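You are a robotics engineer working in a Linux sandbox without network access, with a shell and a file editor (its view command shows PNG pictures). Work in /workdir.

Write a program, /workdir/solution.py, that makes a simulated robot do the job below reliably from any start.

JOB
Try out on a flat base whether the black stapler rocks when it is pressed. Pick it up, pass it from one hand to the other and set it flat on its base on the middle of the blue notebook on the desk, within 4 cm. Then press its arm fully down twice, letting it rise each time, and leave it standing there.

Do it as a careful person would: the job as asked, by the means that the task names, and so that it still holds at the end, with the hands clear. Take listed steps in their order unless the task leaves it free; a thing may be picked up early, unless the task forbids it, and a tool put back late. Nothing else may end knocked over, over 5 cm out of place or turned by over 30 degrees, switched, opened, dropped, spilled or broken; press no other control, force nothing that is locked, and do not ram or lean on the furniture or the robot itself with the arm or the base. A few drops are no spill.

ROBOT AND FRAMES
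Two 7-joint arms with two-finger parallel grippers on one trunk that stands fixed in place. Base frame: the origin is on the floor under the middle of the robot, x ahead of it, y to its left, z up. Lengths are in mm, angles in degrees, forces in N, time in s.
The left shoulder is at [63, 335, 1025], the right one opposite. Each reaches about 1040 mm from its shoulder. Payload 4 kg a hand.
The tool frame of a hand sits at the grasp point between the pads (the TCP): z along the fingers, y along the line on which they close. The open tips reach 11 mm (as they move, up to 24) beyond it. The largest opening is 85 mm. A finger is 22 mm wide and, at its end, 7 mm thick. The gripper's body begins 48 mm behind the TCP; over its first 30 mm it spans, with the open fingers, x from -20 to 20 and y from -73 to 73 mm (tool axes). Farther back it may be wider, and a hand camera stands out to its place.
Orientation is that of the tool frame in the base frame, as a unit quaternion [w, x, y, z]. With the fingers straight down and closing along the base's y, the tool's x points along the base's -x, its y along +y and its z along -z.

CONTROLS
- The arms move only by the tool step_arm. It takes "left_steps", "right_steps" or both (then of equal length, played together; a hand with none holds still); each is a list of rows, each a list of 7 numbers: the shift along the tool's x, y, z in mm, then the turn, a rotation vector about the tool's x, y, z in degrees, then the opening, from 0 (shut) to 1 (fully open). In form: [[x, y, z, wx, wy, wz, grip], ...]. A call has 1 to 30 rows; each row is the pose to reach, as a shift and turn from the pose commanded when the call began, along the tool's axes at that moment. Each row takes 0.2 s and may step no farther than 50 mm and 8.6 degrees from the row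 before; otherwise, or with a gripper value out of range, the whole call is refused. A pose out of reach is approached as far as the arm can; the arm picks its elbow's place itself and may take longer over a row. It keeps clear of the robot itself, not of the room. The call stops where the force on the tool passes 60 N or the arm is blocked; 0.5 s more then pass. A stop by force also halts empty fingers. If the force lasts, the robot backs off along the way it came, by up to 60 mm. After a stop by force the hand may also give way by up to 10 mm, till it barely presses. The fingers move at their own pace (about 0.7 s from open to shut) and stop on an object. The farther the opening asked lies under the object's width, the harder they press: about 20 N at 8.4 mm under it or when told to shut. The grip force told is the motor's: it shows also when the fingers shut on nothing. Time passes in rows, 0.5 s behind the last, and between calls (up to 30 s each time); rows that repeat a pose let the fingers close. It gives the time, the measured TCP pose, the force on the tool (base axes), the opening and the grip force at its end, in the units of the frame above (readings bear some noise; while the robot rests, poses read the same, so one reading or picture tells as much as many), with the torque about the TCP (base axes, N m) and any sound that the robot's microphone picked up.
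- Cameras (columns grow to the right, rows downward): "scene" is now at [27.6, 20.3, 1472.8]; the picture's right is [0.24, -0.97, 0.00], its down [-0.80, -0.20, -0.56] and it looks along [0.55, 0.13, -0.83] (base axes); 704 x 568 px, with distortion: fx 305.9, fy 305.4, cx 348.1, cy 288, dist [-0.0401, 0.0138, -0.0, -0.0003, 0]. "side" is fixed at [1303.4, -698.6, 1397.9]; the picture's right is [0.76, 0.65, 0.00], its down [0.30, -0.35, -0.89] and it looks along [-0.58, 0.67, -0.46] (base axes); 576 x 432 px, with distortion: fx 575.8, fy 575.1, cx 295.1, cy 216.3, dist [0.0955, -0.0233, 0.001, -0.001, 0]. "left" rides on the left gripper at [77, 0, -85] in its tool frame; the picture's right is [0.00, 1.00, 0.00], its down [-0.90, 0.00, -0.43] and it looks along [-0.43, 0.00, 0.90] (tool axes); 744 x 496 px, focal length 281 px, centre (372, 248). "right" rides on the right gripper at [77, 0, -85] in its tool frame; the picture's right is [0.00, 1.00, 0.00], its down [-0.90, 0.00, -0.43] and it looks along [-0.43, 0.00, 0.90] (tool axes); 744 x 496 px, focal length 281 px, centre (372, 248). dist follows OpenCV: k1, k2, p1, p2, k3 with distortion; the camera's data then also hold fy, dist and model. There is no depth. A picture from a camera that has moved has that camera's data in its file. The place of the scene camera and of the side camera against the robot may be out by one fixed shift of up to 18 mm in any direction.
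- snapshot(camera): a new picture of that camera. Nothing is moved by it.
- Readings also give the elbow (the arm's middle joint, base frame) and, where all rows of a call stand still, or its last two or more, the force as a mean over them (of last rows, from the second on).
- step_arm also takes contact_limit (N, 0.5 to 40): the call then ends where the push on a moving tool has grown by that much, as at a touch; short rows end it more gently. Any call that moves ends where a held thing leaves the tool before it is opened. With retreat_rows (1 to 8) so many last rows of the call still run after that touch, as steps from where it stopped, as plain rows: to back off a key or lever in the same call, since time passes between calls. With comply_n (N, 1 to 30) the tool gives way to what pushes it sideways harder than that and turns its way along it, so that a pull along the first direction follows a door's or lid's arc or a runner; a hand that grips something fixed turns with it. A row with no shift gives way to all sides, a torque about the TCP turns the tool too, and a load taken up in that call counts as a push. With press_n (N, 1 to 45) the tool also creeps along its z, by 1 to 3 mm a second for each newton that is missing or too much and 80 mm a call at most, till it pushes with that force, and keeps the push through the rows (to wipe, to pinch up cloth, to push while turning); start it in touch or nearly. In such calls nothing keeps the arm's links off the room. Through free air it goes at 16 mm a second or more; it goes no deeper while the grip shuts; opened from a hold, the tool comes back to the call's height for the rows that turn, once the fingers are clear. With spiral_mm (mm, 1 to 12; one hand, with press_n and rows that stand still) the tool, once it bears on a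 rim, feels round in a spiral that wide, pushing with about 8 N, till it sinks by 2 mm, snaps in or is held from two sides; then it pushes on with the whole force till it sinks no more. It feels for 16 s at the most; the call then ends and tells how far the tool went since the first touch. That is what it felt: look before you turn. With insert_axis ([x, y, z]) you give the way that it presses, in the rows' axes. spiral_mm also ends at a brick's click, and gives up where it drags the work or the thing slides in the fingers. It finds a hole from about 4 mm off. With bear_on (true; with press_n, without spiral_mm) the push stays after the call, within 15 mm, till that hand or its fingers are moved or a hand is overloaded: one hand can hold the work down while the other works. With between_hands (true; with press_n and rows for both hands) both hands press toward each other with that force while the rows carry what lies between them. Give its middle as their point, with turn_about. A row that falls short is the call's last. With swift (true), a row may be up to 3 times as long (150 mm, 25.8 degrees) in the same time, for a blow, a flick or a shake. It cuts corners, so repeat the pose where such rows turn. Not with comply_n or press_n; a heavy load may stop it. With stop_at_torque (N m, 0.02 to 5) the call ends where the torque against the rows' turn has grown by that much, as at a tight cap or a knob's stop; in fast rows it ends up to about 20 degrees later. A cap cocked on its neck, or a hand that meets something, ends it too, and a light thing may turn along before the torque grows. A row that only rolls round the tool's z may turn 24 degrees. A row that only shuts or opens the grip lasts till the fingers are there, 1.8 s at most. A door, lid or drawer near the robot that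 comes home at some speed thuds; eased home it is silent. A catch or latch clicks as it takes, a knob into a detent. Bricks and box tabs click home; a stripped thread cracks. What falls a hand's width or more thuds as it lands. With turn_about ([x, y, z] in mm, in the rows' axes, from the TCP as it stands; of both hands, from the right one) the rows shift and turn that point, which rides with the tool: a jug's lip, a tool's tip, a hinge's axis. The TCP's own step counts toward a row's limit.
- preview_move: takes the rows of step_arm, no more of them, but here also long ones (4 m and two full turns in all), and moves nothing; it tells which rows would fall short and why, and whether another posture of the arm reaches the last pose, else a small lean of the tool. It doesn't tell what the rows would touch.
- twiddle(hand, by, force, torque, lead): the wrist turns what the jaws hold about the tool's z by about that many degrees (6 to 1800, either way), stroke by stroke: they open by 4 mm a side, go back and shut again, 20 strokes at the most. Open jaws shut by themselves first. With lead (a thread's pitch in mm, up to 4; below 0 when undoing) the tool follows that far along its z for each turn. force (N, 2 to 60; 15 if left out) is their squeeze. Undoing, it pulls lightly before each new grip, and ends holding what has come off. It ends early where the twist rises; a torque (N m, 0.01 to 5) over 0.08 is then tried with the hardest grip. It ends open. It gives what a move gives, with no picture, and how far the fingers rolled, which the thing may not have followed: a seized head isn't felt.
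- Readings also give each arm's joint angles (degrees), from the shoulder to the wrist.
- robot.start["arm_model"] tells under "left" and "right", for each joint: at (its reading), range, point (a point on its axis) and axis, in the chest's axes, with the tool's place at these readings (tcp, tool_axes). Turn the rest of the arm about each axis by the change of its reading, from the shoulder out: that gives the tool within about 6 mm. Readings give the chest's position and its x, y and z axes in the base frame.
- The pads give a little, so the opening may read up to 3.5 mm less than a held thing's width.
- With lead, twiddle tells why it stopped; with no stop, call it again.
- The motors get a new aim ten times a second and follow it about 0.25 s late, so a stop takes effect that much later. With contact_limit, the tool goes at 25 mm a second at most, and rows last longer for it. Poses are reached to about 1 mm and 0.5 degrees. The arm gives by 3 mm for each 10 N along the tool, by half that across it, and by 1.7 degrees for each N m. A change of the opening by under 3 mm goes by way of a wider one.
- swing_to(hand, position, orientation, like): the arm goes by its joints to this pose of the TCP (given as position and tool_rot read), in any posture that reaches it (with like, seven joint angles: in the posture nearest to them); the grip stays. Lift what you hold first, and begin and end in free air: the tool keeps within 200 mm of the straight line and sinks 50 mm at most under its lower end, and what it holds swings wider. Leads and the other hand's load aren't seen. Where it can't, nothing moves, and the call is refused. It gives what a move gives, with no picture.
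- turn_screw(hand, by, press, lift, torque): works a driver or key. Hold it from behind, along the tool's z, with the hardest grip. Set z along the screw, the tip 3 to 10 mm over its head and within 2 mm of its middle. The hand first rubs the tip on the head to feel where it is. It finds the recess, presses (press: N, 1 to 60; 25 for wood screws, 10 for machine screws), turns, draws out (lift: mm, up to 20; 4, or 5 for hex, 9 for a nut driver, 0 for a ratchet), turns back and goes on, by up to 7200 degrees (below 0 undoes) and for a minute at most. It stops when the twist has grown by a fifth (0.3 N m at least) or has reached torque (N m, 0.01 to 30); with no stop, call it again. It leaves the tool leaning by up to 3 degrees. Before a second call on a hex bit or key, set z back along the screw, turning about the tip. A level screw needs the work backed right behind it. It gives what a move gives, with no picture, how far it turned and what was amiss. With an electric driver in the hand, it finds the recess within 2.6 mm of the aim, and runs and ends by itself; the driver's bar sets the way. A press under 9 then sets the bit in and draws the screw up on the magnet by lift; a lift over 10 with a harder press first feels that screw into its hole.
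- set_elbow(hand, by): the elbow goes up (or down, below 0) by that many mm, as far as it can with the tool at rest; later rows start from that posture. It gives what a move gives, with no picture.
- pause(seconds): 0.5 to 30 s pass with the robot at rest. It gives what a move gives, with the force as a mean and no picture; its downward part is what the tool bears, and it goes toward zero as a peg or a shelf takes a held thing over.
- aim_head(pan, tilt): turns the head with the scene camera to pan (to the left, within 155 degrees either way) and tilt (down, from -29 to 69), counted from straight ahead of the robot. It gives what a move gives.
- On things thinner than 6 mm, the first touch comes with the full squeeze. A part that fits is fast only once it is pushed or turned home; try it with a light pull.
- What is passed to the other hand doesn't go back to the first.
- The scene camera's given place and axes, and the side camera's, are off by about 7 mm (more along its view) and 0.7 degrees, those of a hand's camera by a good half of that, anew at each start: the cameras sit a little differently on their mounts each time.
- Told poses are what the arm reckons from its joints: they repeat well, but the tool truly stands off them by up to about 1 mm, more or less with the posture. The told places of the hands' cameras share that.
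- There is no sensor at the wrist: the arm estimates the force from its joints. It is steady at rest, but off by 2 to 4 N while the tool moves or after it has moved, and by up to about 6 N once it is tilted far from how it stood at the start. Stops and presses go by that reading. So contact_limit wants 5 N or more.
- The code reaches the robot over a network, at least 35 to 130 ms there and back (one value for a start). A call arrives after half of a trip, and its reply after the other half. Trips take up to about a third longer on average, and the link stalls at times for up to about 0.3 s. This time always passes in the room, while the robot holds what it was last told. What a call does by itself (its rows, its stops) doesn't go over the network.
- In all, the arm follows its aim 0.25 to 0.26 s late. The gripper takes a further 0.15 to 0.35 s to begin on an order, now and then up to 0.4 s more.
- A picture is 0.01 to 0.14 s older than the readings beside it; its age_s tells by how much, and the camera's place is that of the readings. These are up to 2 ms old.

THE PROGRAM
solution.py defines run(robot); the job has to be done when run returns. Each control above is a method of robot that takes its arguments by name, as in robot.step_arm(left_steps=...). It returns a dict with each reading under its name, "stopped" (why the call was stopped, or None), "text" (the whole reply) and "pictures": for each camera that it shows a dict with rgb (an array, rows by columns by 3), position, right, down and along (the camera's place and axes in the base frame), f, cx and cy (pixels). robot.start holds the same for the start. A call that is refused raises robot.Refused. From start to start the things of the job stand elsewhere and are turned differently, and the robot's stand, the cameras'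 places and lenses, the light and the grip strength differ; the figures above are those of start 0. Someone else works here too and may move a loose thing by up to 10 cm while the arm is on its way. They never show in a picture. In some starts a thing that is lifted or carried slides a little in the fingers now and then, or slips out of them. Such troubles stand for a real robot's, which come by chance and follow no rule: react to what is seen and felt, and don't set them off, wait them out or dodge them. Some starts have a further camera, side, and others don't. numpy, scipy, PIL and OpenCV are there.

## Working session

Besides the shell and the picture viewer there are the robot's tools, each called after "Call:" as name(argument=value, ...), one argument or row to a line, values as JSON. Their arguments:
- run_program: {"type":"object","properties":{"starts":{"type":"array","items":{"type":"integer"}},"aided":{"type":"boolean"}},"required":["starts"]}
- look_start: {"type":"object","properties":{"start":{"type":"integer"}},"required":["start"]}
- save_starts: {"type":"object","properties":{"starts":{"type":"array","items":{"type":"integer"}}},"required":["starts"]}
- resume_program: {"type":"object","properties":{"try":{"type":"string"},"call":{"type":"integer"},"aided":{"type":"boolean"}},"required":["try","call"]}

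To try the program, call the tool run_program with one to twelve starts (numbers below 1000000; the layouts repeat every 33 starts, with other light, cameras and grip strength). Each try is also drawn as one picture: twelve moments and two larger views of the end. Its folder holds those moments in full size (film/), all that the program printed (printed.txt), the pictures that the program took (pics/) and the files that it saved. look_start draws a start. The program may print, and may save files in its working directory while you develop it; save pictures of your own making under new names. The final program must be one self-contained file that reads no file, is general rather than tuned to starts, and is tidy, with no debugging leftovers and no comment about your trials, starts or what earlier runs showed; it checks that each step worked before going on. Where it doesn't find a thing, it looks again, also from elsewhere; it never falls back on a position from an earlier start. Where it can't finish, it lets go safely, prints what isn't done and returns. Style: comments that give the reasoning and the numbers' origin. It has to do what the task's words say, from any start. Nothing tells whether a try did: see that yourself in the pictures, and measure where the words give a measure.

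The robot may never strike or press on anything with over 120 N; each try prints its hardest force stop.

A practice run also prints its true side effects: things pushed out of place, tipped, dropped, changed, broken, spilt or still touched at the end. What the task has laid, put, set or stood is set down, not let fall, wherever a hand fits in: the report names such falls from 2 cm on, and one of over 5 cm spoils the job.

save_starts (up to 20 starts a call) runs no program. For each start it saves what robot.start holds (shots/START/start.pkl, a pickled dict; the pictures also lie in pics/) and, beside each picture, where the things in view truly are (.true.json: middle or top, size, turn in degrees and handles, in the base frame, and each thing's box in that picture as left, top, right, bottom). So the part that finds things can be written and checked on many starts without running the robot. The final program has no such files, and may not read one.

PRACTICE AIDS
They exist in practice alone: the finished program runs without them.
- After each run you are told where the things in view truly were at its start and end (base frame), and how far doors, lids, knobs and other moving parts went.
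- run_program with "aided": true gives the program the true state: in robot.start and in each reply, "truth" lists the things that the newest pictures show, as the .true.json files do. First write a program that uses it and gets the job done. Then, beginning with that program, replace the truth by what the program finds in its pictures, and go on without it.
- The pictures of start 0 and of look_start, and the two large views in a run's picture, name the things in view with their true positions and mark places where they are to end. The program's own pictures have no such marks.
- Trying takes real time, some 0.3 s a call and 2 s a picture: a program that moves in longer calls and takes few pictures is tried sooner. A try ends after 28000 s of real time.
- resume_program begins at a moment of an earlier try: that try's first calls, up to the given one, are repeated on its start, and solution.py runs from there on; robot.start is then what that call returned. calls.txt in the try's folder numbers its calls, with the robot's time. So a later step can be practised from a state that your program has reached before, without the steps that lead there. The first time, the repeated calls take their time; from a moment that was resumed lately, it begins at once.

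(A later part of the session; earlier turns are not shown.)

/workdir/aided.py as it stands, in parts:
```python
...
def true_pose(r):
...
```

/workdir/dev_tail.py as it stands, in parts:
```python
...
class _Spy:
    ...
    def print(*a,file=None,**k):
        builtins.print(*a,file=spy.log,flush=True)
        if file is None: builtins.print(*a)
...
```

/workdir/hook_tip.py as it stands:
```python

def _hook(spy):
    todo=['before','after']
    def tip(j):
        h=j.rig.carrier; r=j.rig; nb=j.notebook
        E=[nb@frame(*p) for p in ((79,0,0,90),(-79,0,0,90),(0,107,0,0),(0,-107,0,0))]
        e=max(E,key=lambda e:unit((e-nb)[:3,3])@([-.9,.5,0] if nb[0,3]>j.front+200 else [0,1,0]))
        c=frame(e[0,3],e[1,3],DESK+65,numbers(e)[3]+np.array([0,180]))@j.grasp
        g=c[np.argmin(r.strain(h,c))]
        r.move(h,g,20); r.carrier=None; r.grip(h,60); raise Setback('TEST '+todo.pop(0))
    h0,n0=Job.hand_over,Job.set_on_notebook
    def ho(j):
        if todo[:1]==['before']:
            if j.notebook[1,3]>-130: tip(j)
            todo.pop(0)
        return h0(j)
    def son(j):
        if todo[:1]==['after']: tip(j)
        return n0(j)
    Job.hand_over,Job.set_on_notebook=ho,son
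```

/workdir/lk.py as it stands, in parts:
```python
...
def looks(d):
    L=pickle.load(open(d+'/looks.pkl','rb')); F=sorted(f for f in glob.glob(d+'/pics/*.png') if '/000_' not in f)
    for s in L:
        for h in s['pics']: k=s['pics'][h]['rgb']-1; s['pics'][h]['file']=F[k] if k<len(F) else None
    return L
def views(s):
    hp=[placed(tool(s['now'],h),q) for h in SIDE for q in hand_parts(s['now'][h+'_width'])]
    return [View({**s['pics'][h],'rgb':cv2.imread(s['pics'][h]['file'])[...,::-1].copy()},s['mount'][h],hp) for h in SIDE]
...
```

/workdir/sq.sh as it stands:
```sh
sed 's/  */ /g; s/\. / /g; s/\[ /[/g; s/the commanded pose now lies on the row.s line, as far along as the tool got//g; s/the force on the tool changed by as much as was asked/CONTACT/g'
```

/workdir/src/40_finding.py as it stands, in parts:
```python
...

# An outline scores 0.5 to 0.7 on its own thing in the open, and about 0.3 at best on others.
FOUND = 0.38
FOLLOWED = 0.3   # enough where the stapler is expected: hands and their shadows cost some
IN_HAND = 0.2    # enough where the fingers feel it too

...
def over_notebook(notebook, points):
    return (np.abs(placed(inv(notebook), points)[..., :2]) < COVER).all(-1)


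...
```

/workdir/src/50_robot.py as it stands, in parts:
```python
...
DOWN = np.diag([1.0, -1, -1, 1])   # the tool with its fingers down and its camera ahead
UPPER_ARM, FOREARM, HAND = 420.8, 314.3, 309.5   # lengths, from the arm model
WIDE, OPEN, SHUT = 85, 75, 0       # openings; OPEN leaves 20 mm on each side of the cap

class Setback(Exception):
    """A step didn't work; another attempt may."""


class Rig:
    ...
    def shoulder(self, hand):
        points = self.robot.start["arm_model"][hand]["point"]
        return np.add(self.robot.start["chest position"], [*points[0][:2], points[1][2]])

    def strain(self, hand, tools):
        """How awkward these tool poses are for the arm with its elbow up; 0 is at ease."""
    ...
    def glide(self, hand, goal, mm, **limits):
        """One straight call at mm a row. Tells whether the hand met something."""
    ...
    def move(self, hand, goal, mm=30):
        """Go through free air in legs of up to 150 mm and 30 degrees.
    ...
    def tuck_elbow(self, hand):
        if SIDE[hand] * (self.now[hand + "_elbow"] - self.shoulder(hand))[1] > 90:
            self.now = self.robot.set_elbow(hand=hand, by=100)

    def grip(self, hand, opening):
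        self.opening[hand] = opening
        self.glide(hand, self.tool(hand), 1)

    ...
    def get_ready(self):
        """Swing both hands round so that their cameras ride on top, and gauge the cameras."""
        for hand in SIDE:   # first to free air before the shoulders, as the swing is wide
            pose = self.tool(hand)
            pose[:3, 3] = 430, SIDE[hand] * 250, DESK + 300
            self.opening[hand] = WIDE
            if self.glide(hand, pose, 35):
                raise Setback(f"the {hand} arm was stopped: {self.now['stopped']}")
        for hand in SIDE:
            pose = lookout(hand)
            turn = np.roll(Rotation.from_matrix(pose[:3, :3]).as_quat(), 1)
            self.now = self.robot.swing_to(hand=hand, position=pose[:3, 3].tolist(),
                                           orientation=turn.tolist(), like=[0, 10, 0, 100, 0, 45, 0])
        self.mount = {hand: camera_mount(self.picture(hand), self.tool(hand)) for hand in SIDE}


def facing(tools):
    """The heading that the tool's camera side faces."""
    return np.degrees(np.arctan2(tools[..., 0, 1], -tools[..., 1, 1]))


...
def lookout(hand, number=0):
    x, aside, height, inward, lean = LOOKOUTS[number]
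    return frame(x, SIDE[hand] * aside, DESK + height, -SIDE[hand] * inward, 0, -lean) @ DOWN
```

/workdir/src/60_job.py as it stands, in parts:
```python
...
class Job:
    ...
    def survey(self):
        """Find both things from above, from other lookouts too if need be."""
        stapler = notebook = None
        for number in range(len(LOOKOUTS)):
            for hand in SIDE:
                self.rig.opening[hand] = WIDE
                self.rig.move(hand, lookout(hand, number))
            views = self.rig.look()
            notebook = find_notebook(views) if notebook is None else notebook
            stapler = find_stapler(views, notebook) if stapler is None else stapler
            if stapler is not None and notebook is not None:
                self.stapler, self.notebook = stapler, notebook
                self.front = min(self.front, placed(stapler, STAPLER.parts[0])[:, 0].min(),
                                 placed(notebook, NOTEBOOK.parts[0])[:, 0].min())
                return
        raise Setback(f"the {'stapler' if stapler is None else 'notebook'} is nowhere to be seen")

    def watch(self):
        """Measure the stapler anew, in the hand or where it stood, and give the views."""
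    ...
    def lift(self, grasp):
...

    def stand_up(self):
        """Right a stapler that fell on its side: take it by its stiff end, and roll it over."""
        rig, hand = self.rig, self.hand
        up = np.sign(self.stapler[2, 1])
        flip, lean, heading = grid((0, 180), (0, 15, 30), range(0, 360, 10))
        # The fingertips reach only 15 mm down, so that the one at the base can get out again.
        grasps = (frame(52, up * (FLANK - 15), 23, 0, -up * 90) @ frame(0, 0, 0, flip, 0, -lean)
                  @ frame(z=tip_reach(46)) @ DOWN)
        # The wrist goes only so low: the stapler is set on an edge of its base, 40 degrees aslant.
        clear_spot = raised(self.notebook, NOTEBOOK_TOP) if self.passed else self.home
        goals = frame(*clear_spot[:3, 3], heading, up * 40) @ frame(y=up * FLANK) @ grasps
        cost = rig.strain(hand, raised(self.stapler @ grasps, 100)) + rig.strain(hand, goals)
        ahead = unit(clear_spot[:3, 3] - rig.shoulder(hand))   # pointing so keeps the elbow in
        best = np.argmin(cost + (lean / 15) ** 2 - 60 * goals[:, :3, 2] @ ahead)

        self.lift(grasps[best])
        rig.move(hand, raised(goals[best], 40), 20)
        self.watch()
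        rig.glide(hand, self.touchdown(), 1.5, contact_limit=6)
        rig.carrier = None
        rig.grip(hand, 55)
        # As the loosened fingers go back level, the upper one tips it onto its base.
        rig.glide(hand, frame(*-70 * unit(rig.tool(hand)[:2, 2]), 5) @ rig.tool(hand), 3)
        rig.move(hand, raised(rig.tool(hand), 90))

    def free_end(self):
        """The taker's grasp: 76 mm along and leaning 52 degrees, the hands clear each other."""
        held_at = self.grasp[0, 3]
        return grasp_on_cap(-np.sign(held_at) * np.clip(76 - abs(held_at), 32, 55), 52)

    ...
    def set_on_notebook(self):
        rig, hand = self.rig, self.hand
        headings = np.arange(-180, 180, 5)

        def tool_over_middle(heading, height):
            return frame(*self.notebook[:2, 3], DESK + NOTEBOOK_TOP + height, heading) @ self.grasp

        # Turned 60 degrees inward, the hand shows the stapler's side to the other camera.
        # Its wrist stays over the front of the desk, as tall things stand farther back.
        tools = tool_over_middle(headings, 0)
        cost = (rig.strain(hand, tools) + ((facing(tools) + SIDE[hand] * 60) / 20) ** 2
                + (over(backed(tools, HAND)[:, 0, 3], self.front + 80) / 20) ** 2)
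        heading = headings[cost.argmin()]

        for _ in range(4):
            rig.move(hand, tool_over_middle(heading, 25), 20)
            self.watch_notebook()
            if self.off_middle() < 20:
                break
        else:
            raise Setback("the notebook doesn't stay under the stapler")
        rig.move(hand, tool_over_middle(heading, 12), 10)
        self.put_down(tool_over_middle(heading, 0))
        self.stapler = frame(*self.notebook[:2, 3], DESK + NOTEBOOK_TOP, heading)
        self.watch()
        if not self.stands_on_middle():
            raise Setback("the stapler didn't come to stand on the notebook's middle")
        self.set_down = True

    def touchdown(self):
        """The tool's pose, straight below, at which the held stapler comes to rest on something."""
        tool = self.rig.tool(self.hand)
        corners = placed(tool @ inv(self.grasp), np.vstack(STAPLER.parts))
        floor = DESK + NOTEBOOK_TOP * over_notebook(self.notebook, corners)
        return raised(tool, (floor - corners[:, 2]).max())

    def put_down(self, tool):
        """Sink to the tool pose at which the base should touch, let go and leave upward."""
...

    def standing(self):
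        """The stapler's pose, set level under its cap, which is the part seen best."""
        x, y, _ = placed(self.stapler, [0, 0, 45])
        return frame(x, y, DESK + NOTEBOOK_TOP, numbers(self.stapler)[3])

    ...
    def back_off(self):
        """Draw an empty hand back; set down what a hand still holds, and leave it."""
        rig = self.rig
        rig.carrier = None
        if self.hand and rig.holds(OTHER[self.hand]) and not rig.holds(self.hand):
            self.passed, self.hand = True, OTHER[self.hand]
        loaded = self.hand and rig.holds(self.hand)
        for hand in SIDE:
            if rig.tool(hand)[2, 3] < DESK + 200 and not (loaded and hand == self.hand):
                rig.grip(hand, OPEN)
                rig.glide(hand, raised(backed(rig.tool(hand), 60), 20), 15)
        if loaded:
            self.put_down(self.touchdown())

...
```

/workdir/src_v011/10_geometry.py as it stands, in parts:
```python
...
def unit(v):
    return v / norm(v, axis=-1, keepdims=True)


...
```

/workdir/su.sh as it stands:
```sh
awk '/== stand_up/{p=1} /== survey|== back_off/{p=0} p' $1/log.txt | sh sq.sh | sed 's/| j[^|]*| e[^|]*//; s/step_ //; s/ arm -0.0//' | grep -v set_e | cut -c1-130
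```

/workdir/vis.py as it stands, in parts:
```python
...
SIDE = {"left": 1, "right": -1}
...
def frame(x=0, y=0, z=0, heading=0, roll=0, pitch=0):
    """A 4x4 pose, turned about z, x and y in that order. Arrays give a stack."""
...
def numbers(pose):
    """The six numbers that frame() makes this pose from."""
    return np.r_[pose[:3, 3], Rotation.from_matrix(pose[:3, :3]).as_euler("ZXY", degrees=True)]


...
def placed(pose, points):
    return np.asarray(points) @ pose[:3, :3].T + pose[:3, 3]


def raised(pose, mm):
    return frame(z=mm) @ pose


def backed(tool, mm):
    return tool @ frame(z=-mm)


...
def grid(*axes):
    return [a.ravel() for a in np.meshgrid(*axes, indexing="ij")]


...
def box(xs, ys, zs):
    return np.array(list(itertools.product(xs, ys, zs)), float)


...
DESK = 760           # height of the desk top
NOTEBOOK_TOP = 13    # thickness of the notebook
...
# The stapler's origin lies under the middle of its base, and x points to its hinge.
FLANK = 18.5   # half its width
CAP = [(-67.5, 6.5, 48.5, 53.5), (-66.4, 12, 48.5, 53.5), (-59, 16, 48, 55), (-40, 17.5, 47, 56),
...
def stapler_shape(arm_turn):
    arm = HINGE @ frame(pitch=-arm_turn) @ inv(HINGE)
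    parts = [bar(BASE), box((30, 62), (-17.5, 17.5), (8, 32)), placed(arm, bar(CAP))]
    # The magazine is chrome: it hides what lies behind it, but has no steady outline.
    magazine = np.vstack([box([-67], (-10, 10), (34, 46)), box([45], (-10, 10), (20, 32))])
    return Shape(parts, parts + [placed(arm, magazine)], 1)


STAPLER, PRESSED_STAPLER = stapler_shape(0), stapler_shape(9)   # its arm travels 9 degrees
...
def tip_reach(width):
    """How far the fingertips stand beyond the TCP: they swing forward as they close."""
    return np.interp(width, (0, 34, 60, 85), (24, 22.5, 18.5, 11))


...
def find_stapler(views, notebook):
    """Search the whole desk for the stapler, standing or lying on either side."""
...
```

```bash
cd /workdir && python - <<'E'
p='src/20_shapes.py'; s=open(p).read()
a=s.index("FLANK = 18.5"); b=s.index("HINGE = ")
s=s[:a]+'''FLANK = 19   # half its width
CAP = [(-67, 6.7, 47.3, 54), (-65.8, 12.2, 47.3, 54), (-58.4, 16.2, 46.8, 55.5), (-40, 17.6, 46.2, 56.6),
       (-15, 18, 44.2, 56.8), (12, 18, 40, 53.7), (42, 17.6, 35, 47.3), (69, 16.3, 28.6, 40.8)]
BASE = [(-74, 8, 0, 6), (-72, 14.5, 0, 8), (-64, FLANK, 0, 8),
        (64, FLANK, 0, 8), (72, 14.5, 0, 8), (74, 8, 0, 6)]
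'''+s[b:]
s=s.replace("** 0.57","** 0.53").replace("box((30, 62), (-17.5","box((38, 64), (-17.5")
open(p,'w').write(s)
E
./build.sh dev_tail.py hook_tip.py; cat > t3.py <<'E'
from lk import *
import vis
f0=vis.follow
def f(*a,**k):
    global last; r=f0(*a,**k); last=r; return r
vis.follow=f
for r in ('013_start173','013_start193','016_start107'):
    L=looks('runs/'+r); V=[]
    for s in L[-3:]:
        V+=views(s); find_stapler(V,s['nb'] if 'nb' in s else None); T=A.true_pose(s)
        print(r,len(V),round(float(last[0]),2),None if T is None else numbers(inv(T)@last[1]))
E
python t3.py
```

```text
013_start173 2 0.47 [ 0.4  1.7 -0.9  0.2  1.7 -0.8]
013_start173 4 0.41 [ 1.   1.7 -0.4  0.3  0.5 -0.2]
013_start173 6 0.41 [ 1.3  2.1 -0.3  1.   0.7 -0.1]
013_start193 2 0.25 [  77.8 -733.4 -318.3  -89.5  -14.    91.3]
013_start193 4 0.27 [ 508.7 -757.5  -16.4    0.1    1.1  123.5]
013_start193 6 0.33 [ 515.5 -748.2  -36.5   50.6   27.5  -67.4]
016_start107 2 0.4 [-1.8  0.5  1.3 -0.8  2.7  1.3]
016_start107 4 0.4 [-1.3  0.3  1.7 -0.7  1.7  0.6]
016_start107 6 0.4 [-1.  -1.4  1.4 -0.9  1.1  0.6]
```

```bash
cd /workdir && python - <<'E'
p='src/60_job.py'; s=open(p).read()
a=s.index("    def stand_up(self):"); b=s.index("    def free_end")
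s=s[:a]+'''    def stand_up(self):
        """Take a stapler that fell on its side to a clear spot, and roll it onto its base."""
        rig, hand = self.rig, self.hand
        up = np.sign(self.stapler[2, 1])
        # The upper flank at the stiff hinge end, seen from above; its y leads toward the cap or base.
        flank = frame(51, up * FLANK, 0, 0, -up * 90)
        flip, lean, heading = grid((0, 180), (0, 15, 30), range(0, 360, 15))
        grasps = flank @ frame(0, -up * 23, 0, flip, 0, -lean) @ DOWN
        clear_spot = raised(self.notebook, NOTEBOOK_TOP) if self.passed else self.home
        goals = raised(frame(*clear_spot[:3, 3], heading, up * 90), FLANK) @ grasps
        cost = rig.strain(hand, raised(self.stapler @ grasps, 100)) + rig.strain(hand, raised(goals, 100))
        best = np.argmin(cost + (lean / 15) ** 2 + (facing(goals) / 30) ** 2)
        self.lift(grasps[best])
        rig.move(hand, raised(goals[best], 25), 20)
        self.watch()
        self.put_down()

        # The shut tips bear on the flank with their edge 13 mm from the base, pressing 5 mm
        # deep, and follow the arc about the base's lower edge till the stapler tips.
        rig.grip(hand, SHUT)
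        self.watch()
        tool = self.stapler @ flank @ frame(0, 0, 0, flip[best], 0, -lean[best]) @ DOWN
        pivot = self.stapler @ frame(51, -up * FLANK, 0)
        for angle, radius in ((0, 55), (0, 32), (20, 32), (40, 32), (60, 32), (70, 70), (30, 140)):
            tool[:3, 3] = placed(pivot @ frame(roll=-up * angle), (0, up * radius, 13)) - 7 * pivot[:3, 2]
            rig.glide(hand, backed(tool, tip_reach(0)), 3 if radius < 50 else 8)

'''+s[b:]
a=s.index("    def touchdown(self):"); b=s.index("    def standing")
s=s[:a]+'''    def put_down(self):
        """Lower the stapler onto what is under it, let go and leave upward."""
        rig, hand = self.rig, self.hand
        held = rig.tool(hand) @ inv(self.grasp)
        corners = placed(held, np.vstack(STAPLER.parts))
        floor = DESK + NOTEBOOK_TOP * over_notebook(self.notebook, corners)
        self.stapler = raised(held, (floor - corners[:, 2]).max())
        # The arm's spring is too soft for a sure touch, so the way down is also limited:
        # 4 mm more than is seen seats the base without pressing the arm.
        rig.glide(hand, raised(self.stapler @ self.grasp, -4), 1.5, contact_limit=6)
        rig.carrier = None
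        rig.grip(hand, OPEN)
        rig.glide(hand, raised(backed(rig.tool(hand), 20), 90), 15)

'''+s[b:]
s=s.replace('''        self.put_down(tool_over_middle(heading, 0))
        self.stapler = frame(*self.notebook[:2, 3], DESK + NOTEBOOK_TOP, heading)
''','''        self.put_down()
''').replace("self.put_down(self.touchdown())","self.put_down()")
s=s.replace('''                self.rig.move(hand, lookout(hand, number))
            views''','''                self.rig.move(hand, lookout(hand, number))
                self.rig.untwist(hand, lookout(hand, number))
            views''')
open(p,'w').write(s)
p='src/50_robot.py'; s=open(p).read()
s=s.replace('''        for hand in SIDE:
            pose = lookout(hand)
            turn = np.roll(Rotation.from_matrix(pose[:3, :3]).as_quat(), 1)
            self.now = self.robot.swing_to(hand=hand, position=pose[:3, 3].tolist(),
                                           orientation=turn.tolist(), like=[0, 10, 0, 100, 0, 45, 0])
''','''        for hand in SIDE:
            self.untwist(hand, lookout(hand))
''')
s=s.replace('''    def grip(self''','''    def untwist(self, hand, goal):
        """Swing an arm whose joints are far from their easy posture to a goal in free air."""
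        if np.abs(np.subtract(self.now[hand + "_joint angles"], EASY_POSTURE)).max() > 70:
            turn = np.roll(Rotation.from_matrix(goal[:3, :3]).as_quat(), 1)
            self.now = self.robot.swing_to(hand=hand, position=goal[:3, 3].tolist(),
                                           orientation=turn.tolist(), like=EASY_POSTURE)

    def grip(self''')
s=s.replace('''

class Setback''','''EASY_POSTURE = [0, 10, 0, 100, 0, 45, 0]   # elbow up, wrist bent down, nothing twisted


class Setback''',1).replace("cap\nEASY","cap\nEASY")
open(p,'w').write(s)
p='src/40_finding.py'; s=open(p).read()
s=s.replace("FOUND = 0.38","FOUND = 0.35")
open(p,'w').write(s)
E
sed -n 3,12p src/50_robot.py; python - <<'E'
import pickle,glob,numpy as np
J=np.array([pickle.load(open(f,'rb'))[h+'_joint angles'] for f in glob.glob('/workdir/shots/*/start.pkl') for h in('left','right')]); print(np.sort(abs(J-[0,10,0,100,0,45,0]).max(1))[:5])
E
./build.sh dev_tail.py hook_tip.py
```

```text
# ------------------------------------------------------------------ the robot

DOWN = np.diag([1.0, -1, -1, 1])   # the tool with its fingers down and its camera ahead
UPPER_ARM, FOREARM, HAND = 420.8, 314.3, 309.5   # lengths, from the arm model
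WIDE, OPEN, SHUT = 85, 75, 0       # openings; OPEN leaves 20 mm on each side of the cap
EASY_POSTURE = [0, 10, 0, 100, 0, 45, 0]   # elbow up, wrist bent down, nothing twisted


class Setback(Exception):
    """A step didn't work; another attempt may."""
[119.1 130.8 132.7 133.6 134.4]
```

Call:
run_program(
  starts=[106,100],
  aided=true,
)

```text
start 106: the program ran to its end; ended at 319 s after 184 calls; force stops 0; side effects: none; picture: runs/017_start106/film.png
truly, at the start (base frame, mm): stapler middle [772.0, 114.0, 776.0], turned 144.0 degrees; notebook middle [674.0, -184.0, 766.0], turned 20.0 degrees; stapler arm middle [771.0, 115.0, 801.0], turned to -0.0 degrees (shut 0.0, open 9.0)
truly, at the end (base frame, mm): stapler middle [680.0, -183.0, 789.0], turned 59.0 degrees; notebook middle [674.0, -184.0, 766.0], turned 20.0 degrees; stapler arm middle [681.0, -182.0, 814.0], turned to -0.0 degrees (shut 0.0, open 9.0)
truly, parts that move: stapler arm turns from 0 (shut) to 9 (open) degrees: -0 at the start, -0 to 9 on the way, -0 at the end; front wheel turns from 0 (shut) to 360 (open) degrees: 0 at the start, 0 to 0 on the way, 0 at the end; rear wheel turns from 0 (shut) to 360 (open) degrees: 0 at the start, 0 to 0 on the way, 0 at the end
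Setback: the stapler is no longer where it was.
Setback: TEST after.
Setback: the stapler is no longer where it was.
Done: the stapler stands 2 mm from the notebook's middle, and wasn't seen to rock when pressed.
elbow 568 low scores [0.08, 0.3, 0.31]

start 100: the program ran to its end; ended at 386 s after 229 calls; force stops 0; side effects: none; picture: runs/017_start100/film.png
truly, at the start (base frame, mm): stapler middle [638.0, 358.0, 776.0], turned -41.0 degrees; notebook middle [694.0, -18.0, 766.0], turned 158.0 degrees; stapler arm middle [639.0, 357.0, 801.0], turned to -0.0 degrees (shut 0.0, open 9.0)
truly, at the end (base frame, mm): stapler middle [694.0, -14.0, 789.0], turned -120.0 degrees; notebook middle [695.0, -18.0, 766.0], turned 158.0 degrees; stapler arm middle [693.0, -15.0, 814.0], turned to -0.0 degrees (shut 0.0, open 9.0)
truly, parts that move: stapler arm turns from 0 (shut) to 9 (open) degrees: -0 at the start, -0 to 9 on the way, -0 at the end; rear wheel turns from 0 (shut) to 360 (open) degrees: 0 at the start, 0 to 0 on the way, 0 at the end; front wheel turns from 0 (shut) to 360 (open) degrees: 0 at the start, 0 to 0 on the way, 0 at the end
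Setback: TEST before.
Setback: TEST after.
Done: the stapler stands 4 mm from the notebook's middle, and wasn't seen to rock when pressed.
elbow 554 low scores [0.36, 0.36, 0.37]
```

```bash
cd /workdir; sh su.sh runs/017_start106 | grep "follow\| w 0.0\|==\|Setb" | sed 's/ \[.*//; s/w 0.0//' | cut -c1-100; echo; sh su.sh runs/017_start100 | grep "follow\| w 0.0\|==" | sed 's/ \[.*//; s/.*| F/F/; s/w 0.0//' | tr '\n' ';'; for s in 106 100; do awk '/^==/{t=$2} {for(i=1;i<NF;i++) if($i=="e" && ($(i+2)>520||$(i+2)<-520)) print t,$0}' runs/017_start$s/log.txt | sed 's/| F[^|]*//' | cut -c1-110 | head -4; done
```

```text
== stand_up
 follow 0.30
Setback: the stapler is no longer where it was.
== stand_up
 follow 0.31
 follow 0.36
 follow 0.32
 follow 0.45
 follow 0.50
209 r 721 -161 922 0 0 -15 | F 1 -1 1  | S 676 -170 792 0.0 91
 follow 0.50
212 r 719 -177 851 0 -2 -16 | F 1 0 2  | S 676 -170 792 0.0 91
215 r 720 -178 836 0 -2 -15 | F -5 0 13  | S 676 -170 792 0.0 91
216 r 722 -190 834 1 -2 -15 | F -4 0 15  | S 676 -177 795 0.0 72
218 r 722 -206 827 0 -2 -16 | F -2 -4 12  | S 677 -190 797 0.0 42
219 r 722 -212 824 1 -2 -15 | F 5 -4 10  | S 677 -193 796 1.0 33
221 r 717 -248 828 1 -2 -15 | F 0 1 1  | S 675 -197 789 5.0 0
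224 r 721 -246 927 0 -2 -15 | F 0 1 1  | S 675 -197 789 5.0 0

== stand_up; follow 0.42; follow 0.43; follow 0.40; follow 0.36; follow 0.44;F 0 0 -1  | S 641 374 779 178.0 91; follow 0.46;F 1 2 0  | S 641 374 779 178.0 91;F -2 2 8  | S 641 374 779 178.0 91;F -2 2 6  | S 641 367 782 178.0 73;F -3 0 6  | S 640 359 784 178.0 52;F 0 1 4  | S 640 352 784 178.0 37;F 0 2 0  | S 640 340 776 177.0 0;F 1 2 -2  | S 640 340 776 177.0 0;== stand_up; follow 0.44; follow 0.43; follow 0.38; follow 0.37; follow 0.36;F 2 -2 -2  | S 694 -3 792 177.0 91; follow 0.56;F 1 0 1  | S 694 -3 792 177.0 91;F -2 -2 12  | S 694 -3 792 177.0 91;F -4 -2 18  | S 694 -10 795 177.0 74;F -5 -7 20  | S 694 -21 797 177.0 46;F -1 -7 18  | S 694 -25 796 177.0 35;F 2 -1 -1  | S 691 -29 789 166.0 0;F 2 0 1  | S 691 -29 789 166.0 0;survey 130 step_ r 470 -260 1099 12 0 -37 | j -72 36 -121 116 -119 -61 125 | e 124 -568 1366  | S 619 -30 779 
survey 213 step_ l 470 260 1099 -12 0 -38 | j 99 -34 54 119 56 57 -52 | e 104 555 1377  | S 747 117 779 160.0 
```

```bash
cd /workdir && cat > jj.py <<'E'
import glob,sys,re,numpy as np
for d in sorted(sum((glob.glob('runs/'+a) for a in sys.argv[1:]),[])):
    R={'l':[],'r':[]}; tag=''; on=False; sw=0
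    for l in open(d+'/log.txt'):
        if l.startswith('=='): tag=l.split()[1]; on=True
        m=re.match(r'(\d+) (\w+) (\w) .*\| j ([-\d ]+) \| e ([-\d ]+)',l)
        if m and on and m[2]!='pause':
            R[m[3]].append((*map(int,m[4].split()),abs(int(m[5].split()[1])),tag[:4]+m[1])); sw+=m[2]=='swing'
    print(d[5:],*['%s j6 %d@%s j3 %d e %d@%s |'%(h,min(r,key=lambda x:x[5])[5],min(r,key=lambda x:x[5])[-1],max(abs(x[2]) for x in r),max(r,key=lambda x:x[7])[7],max(r,key=lambda x:x[7])[-1]) for h,r in R.items()],sw or '')
E
python jj.py '011_*' '012_*' '013_*'; grep -B7 -A9 "TEST after" runs/017_start106/log.txt | grep "step_ r\|set_e" | sed 's/| F[^|]*//; s/| S.*//'
```

```text
011_start100 l j6 34@surv24 j3 23 e 384@hand77 | r j6 20@set_88 j3 34 e 421@set_88 | 
011_start101 l j6 10@hand52 j3 74 e 464@hand56 | r j6 29@set_96 j3 40 e 479@set_104 | 
011_start102 l j6 27@pick32 j3 15 e 401@pick36 | r j6 34@surv20 j3 48 e 443@set_86 | 
011_start103 l j6 16@pick69 j3 77 e 502@hand97 | r j6 29@set_112 j3 48 e 433@set_112 | 
011_start104 l j6 -70@hand66 j3 26 e 374@hand69 | r j6 33@hand53 j3 25 e 389@set_85 | 
011_start105 l j6 34@hand74 j3 13 e 356@hand74 | r j6 32@hand52 j3 41 e 423@set_84 | 
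011_start106 l j6 13@pick41 j3 32 e 392@hand67 | r j6 34@surv21 j3 36 e 403@set_83 | 
011_start107 l j6 34@hand94 j3 16 e 371@hand94 | r j6 31@hand74 j3 56 e 416@surv155 | 
012_start124 l j6 19@pick40 j3 62 e 458@hand68 | r j6 35@surv20 j3 49 e 432@set_86 | 
012_start125 l j6 16@pick42 j3 69 e 494@hand70 | r j6 31@set_85 j3 35 e 463@set_92 | 
012_start126 l j6 34@surv18 j3 9 e 363@pick35 | r j6 34@hand47 j3 44 e 435@set_86 | 
012_start127 l j6 14@pick42 j3 62 e 449@hand52 | r j6 25@hand60 j3 24 e 406@set_97 | 
012_start128 l j6 12@hand47 j3 75 e 469@hand75 | r j6 33@hand57 j3 26 e 407@set_94 | 
012_start130 l j6 17@hand53 j3 83 e 516@hand75 | r j6 23@set_93 j3 41 e 429@set_97 | 
012_start134 l j6 15@hand52 j3 51 e 432@hand53 | r j6 28@set_95 j3 46 e 486@set_99 | 
012_start138 l j6 32@pick68 j3 13 e 360@pick72 | r j6 31@set_117 j3 34 e 424@set_117 | 
012_start145 l j6 -71@hand106 j3 18 e 368@surv56 | r j6 35@surv20 j3 48 e 464@set_125 | 
012_start146 l j6 3@hand76 j3 61 e 446@surv82 | r j6 32@hand120 j3 32 e 424@set_145 | 
012_start154 l j6 11@pick44 j3 27 e 430@hand53 | r j6 9@set_89 j3 41 e 382@set_92 | 
012_start156 l j6 12@pick45 j3 20 e 424@hand53 | r j6 17@surv205 j3 22 e 364@surv208 | 
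013_start166 l j6 26@pick155 j3 166 e 487@pick158 | r j6 17@back283 j3 23 e 377@hand180 | 
013_start167 l j6 8@hand84 j3 48 e 443@hand85 | r j6 19@set_364 j3 24 e 426@pick269 | 
013_start173 l j6 33@pick182 j3 54 e 381@surv130 | r j6 32@hand51 j3 29 e 418@pick247 | 
013_start187 l j6 12@pick48 j3 29 e 449@hand86 | r j6 18@back357 j3 25 e 389@hand252 | 
013_start189 l j6 12@pick46 j3 24 e 426@hand53 | r j6 15@surv396 j3 30 e 393@surv209 | 
013_start193 l j6 10@hand79 j3 69 e 471@hand82 | r j6 27@surv196 j3 27 e 425@hand228 | 
113 step_ r 645 -60 868 67 0 -53 | j -2 48 -10 97 -81 39 132 | e 372 -344 1307  
114 step_ r 622 -79 870 44 0 -52 | j 10 40 -2 117 -132 34 159 | e 327 -288 1347  
116 step_ r 599 -99 871 20 0 -52 | j 43 38 25 127 -167 35 156 | e 255 -154 1353  
117 step_ r 599 -99 872 20 0 -52 | j 44 38 25 127 -167 35 156 | e 255 -154 1354  
118 step_ r 599 -99 872 20 0 -52 | j 44 38 25 127 -167 35 156 | e 255 -154 1354  
120 step_ r 554 -116 929 20 0 -52 | j 59 29 45 134 -153 32 142 | e 172 -154 1390  
124 step_ r 512 -187 1015 16 0 -46 | j 20 3 1 130 -134 -2 133 | e 82 -328 1445  
130 step_ r 470 -260 1099 12 0 -37 | j -72 36 -121 116 -119 -61 125 | e 124 -568 1366  
132 set_e r 470 -260 1100 12 0 -37 | j -111 15 -129 116 -158 -37 163 | e 10 -420 1433  
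```

```bash
cd /workdir && for r in 012_start130 011_start104; do awk '/== hand_over/{p=1} /== set_on/{p=0} p' runs/$r/log.txt | grep "_ l \|set_e l" | sed 's/| F[^|]*//; s/| S.*//'; echo; done; grep -B4 -A2 "^15[5-8] .* l " runs/013_start166/log.txt | grep " l " | sed 's/| F[^|]*//; s/| S.*//'
```

```text
51 step_ l 727 -6 863 -12 1 -40 | j 28 49 -8 80 59 22 -69 | e 344 184 1299  
53 step_ l 736 -8 863 -38 3 -40 | j 7 54 -32 80 59 17 -32 | e 396 297 1276  
54 step_ l 742 -12 863 -64 4 -40 | j -9 70 -65 67 52 36 20 | e 449 399 1171  
56 step_ l 751 -13 862 -90 6 -40 | j -4 82 -81 41 45 64 64 | e 474 371 1090  
70 step_ l 751 -14 862 -90 6 -40 | j -4 82 -80 41 45 64 64 | e 474 371 1091  
72 step_ l 746 32 915 -90 6 -40 | j -9 78 -83 43 45 69 63 | e 463 406 1121  
75 step_ l 654 108 977 -64 4 -39 | j -30 57 -77 87 46 42 20 | e 355 516 1260  
78 set_e l 654 108 977 -64 4 -39 | j -17 39 -38 87 -11 34 64 | e 307 410 1356  
79 step_ l 562 185 1038 -38 2 -39 | j -25 13 -36 110 -22 26 48 | e 142 375 1435  
81 step_ l 470 259 1100 -12 0 -38 | j -30 -11 -30 117 -20 37 23 | e -16 294 1437  

46 step_ l 652 123 863 -7 0 -40 | j 26 37 2 108 110 11 -125 | e 292 222 1359  
48 step_ l 668 103 863 -35 0 -40 | j 0 42 -22 102 139 0 -116 | e 340 338 1339  
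49 step_ l 684 81 863 -62 0 -40 | j -7 50 -26 85 150 -27 -100 | e 377 373 1298  
51 step_ l 700 60 863 -91 0 -40 | j 0 61 -16 56 152 -62 -84 | e 427 337 1231  
65 step_ l 700 60 863 -90 0 -40 | j 0 61 -16 56 151 -62 -84 | e 426 336 1232  
66 step_ l 701 106 917 -90 0 -40 | j -4 57 -15 54 151 -70 -84 | e 409 357 1258  
69 step_ l 623 157 977 -64 0 -39 | j -10 32 -15 92 140 -45 -91 | e 275 374 1384  
70 step_ l 547 209 1039 -38 0 -39 | j -8 9 -9 112 140 -34 -114 | e 125 345 1440  
72 step_ l 470 259 1101 -12 0 -38 | j -16 -10 -20 117 166 -36 -164 | e -17 313 1438  

155 step_ l 537 223 1032 -38 0 -39 | j 117 -16 109 116 -13 26 46 | e 124 425 1430  
156 set_e l 537 224 1032 -38 0 -39 | j 123 -13 120 116 -25 28 57 | e 120 394 1437  
158 step_ l 605 187 965 -64 0 -39 | j 140 -39 127 98 -7 36 68 | e 271 487 1354  
160 set_e l 605 187 965 -64 0 -39 | j 163 -30 166 98 -42 46 98 | e 265 374 1390  
162 step_ l 672 152 897 -90 0 -41 | j 161 -57 147 66 -15 63 97 | e 396 429 1259  
```

```bash
cd /workdir && python - <<'E'
p='src/50_robot.py'; s=open(p).read()
s=s.replace('''        if SIDE[hand] * (self.now[hand + "_elbow"] - self.shoulder(hand))[1] > 90:
''','''        """Raise an elbow that has drifted outward from over the line from shoulder to wrist."""
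        wrist = backed(self.tool(hand), HAND)[:3, 3] - self.shoulder(hand)
        outward = SIDE[hand] * unit(np.cross([0, 0, 1], wrist))
        if (self.now[hand + "_elbow"] - self.shoulder(hand)) @ outward > 90:
''')
open(p,'w').write(s)
p='src/40_finding.py'; s=open(p).read()
s=s.replace("FOLLOWED = 0.3   # enough","FOLLOWED = 0.27   # enough").replace("IN_HAND = 0.2    #","IN_HAND = 0.2     #").replace("scores 0.5 to 0.7 on","scores 0.4 to 0.7 on")
open(p,'w').write(s)
p='src/60_job.py'; s=open(p).read()
a=s.index("    def stand_up(self):"); b=s.index("    def free_end")
s=s[:a]+'''    def stand_up(self):
        """Take a stapler that fell on its side to a clear spot, and roll it onto its base."""
        rig, hand = self.rig, self.hand
        up = np.sign(self.stapler[2, 1])   # which flank is on top
        # Base and cap are gripped beside the hinge, where that doesn't press the arm home.
        flip, lean, heading = grid((0, 180), (0, 15, 30), range(0, 360, 15))
        grasps = frame(51, up * FLANK, 23, 0, -up * 90) @ frame(0, 0, 0, flip, 0, -lean) @ DOWN
        clear_spot = raised(self.notebook, NOTEBOOK_TOP) if self.passed else self.home
        goals = raised(frame(*clear_spot[:3, 3], heading, up * 90), FLANK) @ grasps
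        cost = rig.strain(hand, raised(self.stapler @ grasps, 100)) + rig.strain(hand, raised(goals, 100))
        best = np.argmin(cost + (lean / 15) ** 2 + (facing(goals) / 30) ** 2)
        self.lift(grasps[best])
        rig.move(hand, raised(goals[best], 25), 20)
        self.watch()
        self.put_down()

        # The shut tips' edge (7 mm aside) bears on the flank 13 mm from the base, a slant at
        # which neither they nor the stapler slide. It follows an arc about the base's lower
        # edge, 5 mm tighter than the stapler is wide, past the 55 degrees at which it tips.
        rig.grip(hand, SHUT)
        self.watch()
        tips, pivot = self.stapler @ grasps[best], self.stapler @ frame(51, -up * FLANK, 0)
        for angle, radius in ((0, 55), (0, 32), (20, 32), (40, 32), (60, 32), (70, 70), (30, 140)):
            tips[:3, 3] = placed(pivot @ frame(0, 0, -7, 0, -up * angle), (0, up * radius, 13))
            rig.glide(hand, backed(tips, tip_reach(0)), 3 if radius < 50 else 8)

'''+s[b:]
open(p,'w').write(s)
p='src/10_geometry.py'; s=open(p).read()
s='''"""Try out on the blue notebook whether the black stapler rocks when it is pressed.

One hand picks the stapler up by one end of its cap and passes it to the other, which
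stands it on the notebook's middle and presses its arm to the stop twice. Both things are
found, and followed from step to step, in the pictures of the two hand cameras. Where a
step doesn't work, the hands back off, look at the desk afresh and do what is left.

Lengths are in mm, angles in degrees, and poses are 4x4 matrices in the base frame.
"""
'''+s
open(p,'w').write(s)
E
./build.sh dev_tail.py; python -c "
for s in range(207,219): print(s,s%33,end='; ')"
```

```text
207 9; 208 10; 209 11; 210 12; 211 13; 212 14; 213 15; 214 16; 215 17; 216 18; 217 19; 218 20; 
```

Call:
run_program(
  starts=[207,208,209,210,213,214,215,216,217,218,219,229],
)

```text
start 207: the program ran to its end; ended at 294 s after 154 calls; force stops 0; side effects: none; picture: runs/018_start207/film.png
truly, at the start (base frame, mm): stapler middle [597.0, -72.0, 776.0], turned 72.0 degrees; notebook middle [827.0, -154.0, 766.0], turned 94.0 degrees; stapler arm middle [597.0, -71.0, 801.0], turned to -0.0 degrees (shut 0.0, open 9.0)
truly, at the end (base frame, mm): stapler middle [685.0, -65.0, 776.0], turned 50.0 degrees; notebook middle [827.0, -154.0, 766.0], turned 94.0 degrees; stapler arm middle [686.0, -64.0, 801.0], turned to -0.0 degrees (shut 0.0, open 9.0); eraser middle [835.0, 110.0, 766.0], turned -60.0 degrees; tumbler middle [880.0, -320.0, 806.0], turned -90.0 degrees; pencil middle [910.0, 40.0, 764.0], turned -8.0 degrees; coin middle [850.0, 200.0, 761.0], turned -90.0 degrees
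truly, parts that move: stapler arm turns from 0 (shut) to 9 (open) degrees: -0 at the start, -0 to -0 on the way, -0 at the end; front wheel turns from 0 (shut) to 360 (open) degrees: 0 at the start, 0 to 0 on the way, 0 at the end; rear wheel turns from 0 (shut) to 360 (open) degrees: 0 at the start, 0 to 0 on the way, 0 at the end
Setback: the stapler is no longer where it was.
Setback: the left arm fell short of its goal.
Setback: the left arm fell short of its goal.
Setback: the left arm fell short of its goal.
Setback: the left arm fell short of its goal.
Setback: the left arm fell short of its goal.
Setback: the left arm fell short of its goal.
Setback: the left arm fell short of its goal.
Setback: the left arm fell short of its goal.
Setback: the left arm fell short of its goal.
Not done: passing the stapler to the other hand, setting it on the middle of the notebook, pressing it twice.
elbow 423 low scores [0.08, 0.51, 0.52]

start 208: the program ran to its end; ended at 134 s after 88 calls; force stops 0; side effects: none; picture: runs/018_start208/film.png
truly, at the start (base frame, mm): stapler middle [734.0, 149.0, 776.0], turned -18.0 degrees; notebook middle [823.0, -121.0, 766.0], turned 88.0 degrees; stapler arm middle [735.0, 148.0, 801.0], turned to -0.0 degrees (shut 0.0, open 9.0); eraser middle [835.0, 60.0, 766.0], turned -60.0 degrees
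truly, at the end (base frame, mm): stapler middle [826.0, -116.0, 789.0], turned -121.0 degrees; notebook middle [823.0, -121.0, 766.0], turned 88.0 degrees; stapler arm middle [825.0, -117.0, 814.0], turned to -0.0 degrees (shut 0.0, open 9.0)
truly, parts that move: stapler arm turns from 0 (shut) to 9 (open) degrees: -0 at the start, -0 to 9 on the way, -0 at the end; rear wheel turns from 0 (shut) to 360 (open) degrees: 0 at the start, 0 to 0 on the way, 0 at the end; front wheel turns from 0 (shut) to 360 (open) degrees: 0 at the start, 0 to 0 on the way, 0 at the end; right hutch drawer slides from 0 (shut) to 150 (open) mm: 0 at the start, 0 to 0 on the way, 0 at the end
Done: the stapler stands 4 mm from the notebook's middle, and wasn't seen to rock when pressed.
elbow 415 low scores [0.51, 0.54, 0.55]

start 209: the program ran to its end; ended at 174 s after 104 calls; force stops 0; side effects: none; picture: runs/018_start209/film.png
truly, at the start (base frame, mm): stapler middle [797.0, 146.0, 776.0], turned 2.0 degrees; notebook middle [688.0, -111.0, 766.0], turned -162.0 degrees; stapler arm middle [798.0, 146.0, 801.0], turned to -0.0 degrees (shut 0.0, open 9.0)
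truly, at the end (base frame, mm): stapler middle [688.0, -109.0, 789.0], turned -121.0 degrees; notebook middle [688.0, -111.0, 766.0], turned -162.0 degrees; stapler arm middle [687.0, -110.0, 814.0], turned to -0.0 degrees (shut 0.0, open 9.0)
truly, parts that move: stapler arm turns from 0 (shut) to 9 (open) degrees: -0 at the start, -0 to 9 on the way, -0 at the end; rear wheel turns from 0 (shut) to 360 (open) degrees: 0 at the start, 0 to 0 on the way, 0 at the end; front wheel turns from 0 (shut) to 360 (open) degrees: 0 at the start, 0 to 0 on the way, 0 at the end
Setback: the stapler is no longer where it was.
Done: the stapler stands 5 mm from the notebook's middle, and wasn't seen to rock when pressed.
elbow 424 low scores [0.15, 0.49, 0.52]

start 210: the program ran to its end; ended at 153 s after 92 calls; force stops 0; side effects: none; picture: runs/018_start210/film.png
truly, at the start (base frame, mm): stapler middle [684.0, 328.0, 776.0], turned 82.0 degrees; notebook middle [726.0, -25.0, 766.0], turned 22.0 degrees; stapler arm middle [684.0, 329.0, 801.0], turned to -0.0 degrees (shut 0.0, open 9.0); toy car middle [900.0, 440.0, 773.0], turned -70.0 degrees; rear wheel middle [893.0, 460.0, 766.0], turned to 0.0 degrees (shut 0.0, open 360.0); front wheel middle [907.0, 420.0, 766.0], turned to 0.0 degrees (shut 0.0, open 360.0); coin middle [900.0, 300.0, 761.0], turned -90.0 degrees; eraser middle [885.0, 210.0, 766.0], turned -60.0 degrees
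truly, at the end (base frame, mm): stapler middle [730.0, -21.0, 789.0], turned -121.0 degrees; notebook middle [726.0, -25.0, 766.0], turned 22.0 degrees; stapler arm middle [729.0, -23.0, 814.0], turned to -0.0 degrees (shut 0.0, open 9.0)
truly, parts that move: stapler arm turns from 0 (shut) to 9 (open) degrees: -0 at the start, -0 to 9 on the way, -0 at the end; rear wheel turns from 0 (shut) to 360 (open) degrees: 0 at the start, 0 to 0 on the way, 0 at the end; front wheel turns from 0 (shut) to 360 (open) degrees: 0 at the start, 0 to 0 on the way, 0 at the end
Done: the stapler stands 4 mm from the notebook's middle, and wasn't seen to rock when pressed.
elbow 423 low scores [0.45, 0.46, 0.48]

start 213: the program ran to its end; ended at 147 s after 93 calls; force stops 0; side effects: none; picture: runs/018_start213/film.png
truly, at the start (base frame, mm): stapler middle [804.0, 247.0, 776.0], turned -120.0 degrees; notebook middle [918.0, -125.0, 766.0], turned 52.0 degrees; stapler arm middle [803.0, 246.0, 801.0], turned to -0.0 degrees (shut 0.0, open 9.0)
truly, at the end (base frame, mm): stapler middle [921.0, -121.0, 789.0], turned 55.0 degrees; notebook middle [918.0, -125.0, 766.0], turned 52.0 degrees; stapler arm middle [921.0, -120.0, 814.0], turned to -0.0 degrees (shut 0.0, open 9.0)
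truly, parts that move: stapler arm turns from 0 (shut) to 9 (open) degrees: -0 at the start, -0 to 9 on the way, -0 at the end; front wheel turns from 0 (shut) to 360 (open) degrees: 0 at the start, 0 to 0 on the way, 0 at the end; rear wheel turns from 0 (shut) to 360 (open) degrees: 0 at the start, 0 to 0 on the way, 0 at the end; right hutch drawer slides from 0 (shut) to 150 (open) mm: 0 at the start, 0 to 0 on the way, 0 at the end
Done: the stapler stands 12 mm from the notebook's middle, and wasn't seen to rock when pressed.
elbow 422 low scores [0.44, 0.44, 0.45]

start 214: the program ran to its end; ended at 139 s after 91 calls; force stops 0; side effects: none; picture: runs/018_start214/film.png
truly, at the start (base frame, mm): stapler middle [786.0, 222.0, 776.0], turned -109.0 degrees; notebook middle [850.0, -174.0, 766.0], turned 19.0 degrees; stapler arm middle [786.0, 221.0, 801.0], turned to -0.0 degrees (shut 0.0, open 9.0)
truly, at the end (base frame, mm): stapler middle [856.0, -170.0, 789.0], turned -131.0 degrees; notebook middle [850.0, -174.0, 766.0], turned 19.0 degrees; stapler arm middle [855.0, -171.0, 814.0], turned to -0.0 degrees (shut 0.0, open 9.0)
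truly, parts that move: stapler arm turns from 0 (shut) to 9 (open) degrees: -0 at the start, -0 to 9 on the way, -0 at the end; front wheel turns from 0 (shut) to 360 (open) degrees: 0 at the start, 0 to 0 on the way, 0 at the end; rear wheel turns from 0 (shut) to 360 (open) degrees: 0 at the start, 0 to 0 on the way, 0 at the end
Done: the stapler stands 6 mm from the notebook's middle, and wasn't seen to rock when pressed.
elbow 440 low scores [0.51, 0.51, 0.51]

start 215: the program ran to its end; ended at 134 s after 87 calls; force stops 0; side effects: none; picture: runs/018_start215/film.png
truly, at the start (base frame, mm): stapler middle [633.0, 160.0, 776.0], turned 48.0 degrees; notebook middle [702.0, -52.0, 766.0], turned 2.0 degrees; stapler arm middle [634.0, 161.0, 801.0], turned to -0.0 degrees (shut 0.0, open 9.0)
truly, at the end (base frame, mm): stapler middle [707.0, -49.0, 789.0], turned 60.0 degrees; notebook middle [702.0, -52.0, 766.0], turned 2.0 degrees; stapler arm middle [707.0, -48.0, 814.0], turned to -0.0 degrees (shut 0.0, open 9.0)
truly, parts that move: stapler arm turns from 0 (shut) to 9 (open) degrees: -0 at the start, -0 to 9 on the way, -0 at the end; front wheel turns from 0 (shut) to 360 (open) degrees: 0 at the start, 0 to 0 on the way, 0 at the end; rear wheel turns from 0 (shut) to 360 (open) degrees: 0 at the start, 0 to 0 on the way, 0 at the end
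Done: the stapler stands 3 mm from the notebook's middle, and wasn't seen to rock when pressed.
elbow 404 low scores [0.43, 0.47, 0.51]

start 216: the program ran to its end; ended at 176 s after 113 calls; force stops 0; side effects: none; picture: runs/018_start216/film.png
truly, at the start (base frame, mm): stapler middle [827.0, 314.0, 776.0], turned -178.0 degrees; notebook middle [928.0, -83.0, 766.0], turned 99.0 degrees; stapler arm middle [826.0, 314.0, 801.0], turned to -0.0 degrees (shut 0.0, open 9.0)
truly, at the end (base frame, mm): stapler middle [931.0, -79.0, 789.0], turned 50.0 degrees; notebook middle [928.0, -83.0, 766.0], turned 99.0 degrees; stapler arm middle [932.0, -78.0, 814.0], turned to -0.0 degrees (shut 0.0, open 9.0)
truly, parts that move: stapler arm turns from 0 (shut) to 9 (open) degrees: -0 at the start, -0 to 9 on the way, -0 at the end; rear wheel turns from 0 (shut) to 360 (open) degrees: 0 at the start, 0 to 0 on the way, 0 at the end; front wheel turns from 0 (shut) to 360 (open) degrees: 0 at the start, 0 to 0 on the way, 0 at the end; right hutch drawer slides from 0 (shut) to 150 (open) mm: 0 at the start, 0 to 0 on the way, 0 at the end; radio volume knob turns from 0 (shut) to 270 (open) degrees: 0 at the start, 0 to 0 on the way, 0 at the end; radio tuning knob turns from 0 (shut) to 270 (open) degrees: 0 at the start, 0 to 0 on the way, 0 at the end
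Setback: the stapler slipped out of the fingers.
Done: the stapler stands 4 mm from the notebook's middle, and wasn't seen to rock when pressed.
elbow 407 low scores [0.41, 0.43, 0.44]

start 217: the program ran to its end; ended at 160 s after 105 calls; force stops 0; side effects: none; picture: runs/018_start217/film.png
truly, at the start (base frame, mm): stapler middle [819.0, 188.0, 776.0], turned 173.0 degrees; notebook middle [742.0, -124.0, 766.0], turned 173.0 degrees; stapler arm middle [818.0, 188.0, 801.0], turned to -0.0 degrees (shut 0.0, open 9.0)
truly, at the end (base frame, mm): stapler middle [741.0, -121.0, 789.0], turned 56.0 degrees; notebook middle [742.0, -124.0, 766.0], turned 173.0 degrees; stapler arm middle [742.0, -120.0, 814.0], turned to -0.0 degrees (shut 0.0, open 9.0)
truly, parts that move: stapler arm turns from 0 (shut) to 9 (open) degrees: -0 at the start, -0 to 9 on the way, -0 at the end; front wheel turns from 0 (shut) to 360 (open) degrees: 0 at the start, 0 to 0 on the way, 0 at the end; rear wheel turns from 0 (shut) to 360 (open) degrees: 0 at the start, 0 to 0 on the way, 0 at the end
Setback: the stapler is no longer where it was.
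Done: the stapler stands 3 mm from the notebook's middle, and wasn't seen to rock when pressed.
elbow 475 low scores [0.14, 0.4, 0.44]

start 218: the program ran to its end; ended at 138 s after 87 calls; force stops 0; side effects: none; picture: runs/018_start218/film.png
truly, at the start (base frame, mm): stapler middle [847.0, 294.0, 776.0], turned -176.0 degrees; notebook middle [719.0, -217.0, 766.0], turned -163.0 degrees; stapler arm middle [846.0, 294.0, 801.0], turned to -0.0 degrees (shut 0.0, open 9.0)
truly, at the end (base frame, mm): stapler middle [719.0, -217.0, 789.0], turned 45.0 degrees; notebook middle [719.0, -217.0, 766.0], turned -163.0 degrees; stapler arm middle [720.0, -216.0, 814.0], turned to -0.0 degrees (shut 0.0, open 9.0)
truly, parts that move: stapler arm turns from 0 (shut) to 9 (open) degrees: -0 at the start, -0 to 9 on the way, -0 at the end; front wheel turns from 0 (shut) to 360 (open) degrees: 0 at the start, 0 to 0 on the way, 0 at the end; rear wheel turns from 0 (shut) to 360 (open) degrees: 0 at the start, 0 to 0 on the way, 0 at the end
Done: the stapler stands 2 mm from the notebook's middle, and wasn't seen to rock when pressed.
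elbow 489 low scores [0.49, 0.53, 0.53]

start 219: the program ran to its end; ended at 132 s after 84 calls; force stops 0; side effects: none; picture: runs/018_start219/film.png
truly, at the start (base frame, mm): stapler middle [830.0, 74.0, 776.0], turned 93.0 degrees; notebook middle [788.0, -323.0, 766.0], turned -152.0 degrees; stapler arm middle [830.0, 75.0, 801.0], turned to -0.0 degrees (shut 0.0, open 9.0)
truly, at the end (base frame, mm): stapler middle [787.0, -324.0, 789.0], turned 31.0 degrees; notebook middle [788.0, -323.0, 766.0], turned -152.0 degrees; stapler arm middle [788.0, -324.0, 814.0], turned to -0.0 degrees (shut 0.0, open 9.0)
truly, parts that move: stapler arm turns from 0 (shut) to 9 (open) degrees: -0 at the start, -0 to 9 on the way, -0 at the end; front wheel turns from 0 (shut) to 360 (open) degrees: 0 at the start, 0 to 0 on the way, 0 at the end; rear wheel turns from 0 (shut) to 360 (open) degrees: 0 at the start, 0 to 0 on the way, 0 at the end
Done: the stapler stands 4 mm from the notebook's middle, and wasn't seen to rock when pressed.
elbow 510 low scores [0.52, 0.52, 0.54]

start 229: the program ran to its end; ended at 149 s after 89 calls; force stops 0; side effects: none; picture: runs/018_start229/film.png
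truly, at the start (base frame, mm): stapler middle [754.0, 2.0, 776.0], turned -166.0 degrees; notebook middle [822.0, -248.0, 766.0], turned 22.0 degrees; stapler arm middle [753.0, 2.0, 801.0], turned to -0.0 degrees (shut 0.0, open 9.0)
truly, at the end (base frame, mm): stapler middle [827.0, -247.0, 789.0], turned 35.0 degrees; notebook middle [822.0, -248.0, 766.0], turned 22.0 degrees; stapler arm middle [828.0, -246.0, 814.0], turned to -0.0 degrees (shut 0.0, open 9.0)
truly, parts that move: stapler arm turns from 0 (shut) to 9 (open) degrees: -0 at the start, -0 to 9 on the way, -0 at the end
Done: the stapler stands 3 mm from the notebook's middle, and wasn't seen to rock when pressed.
elbow 441 low scores [0.42, 0.51, 0.52]
```

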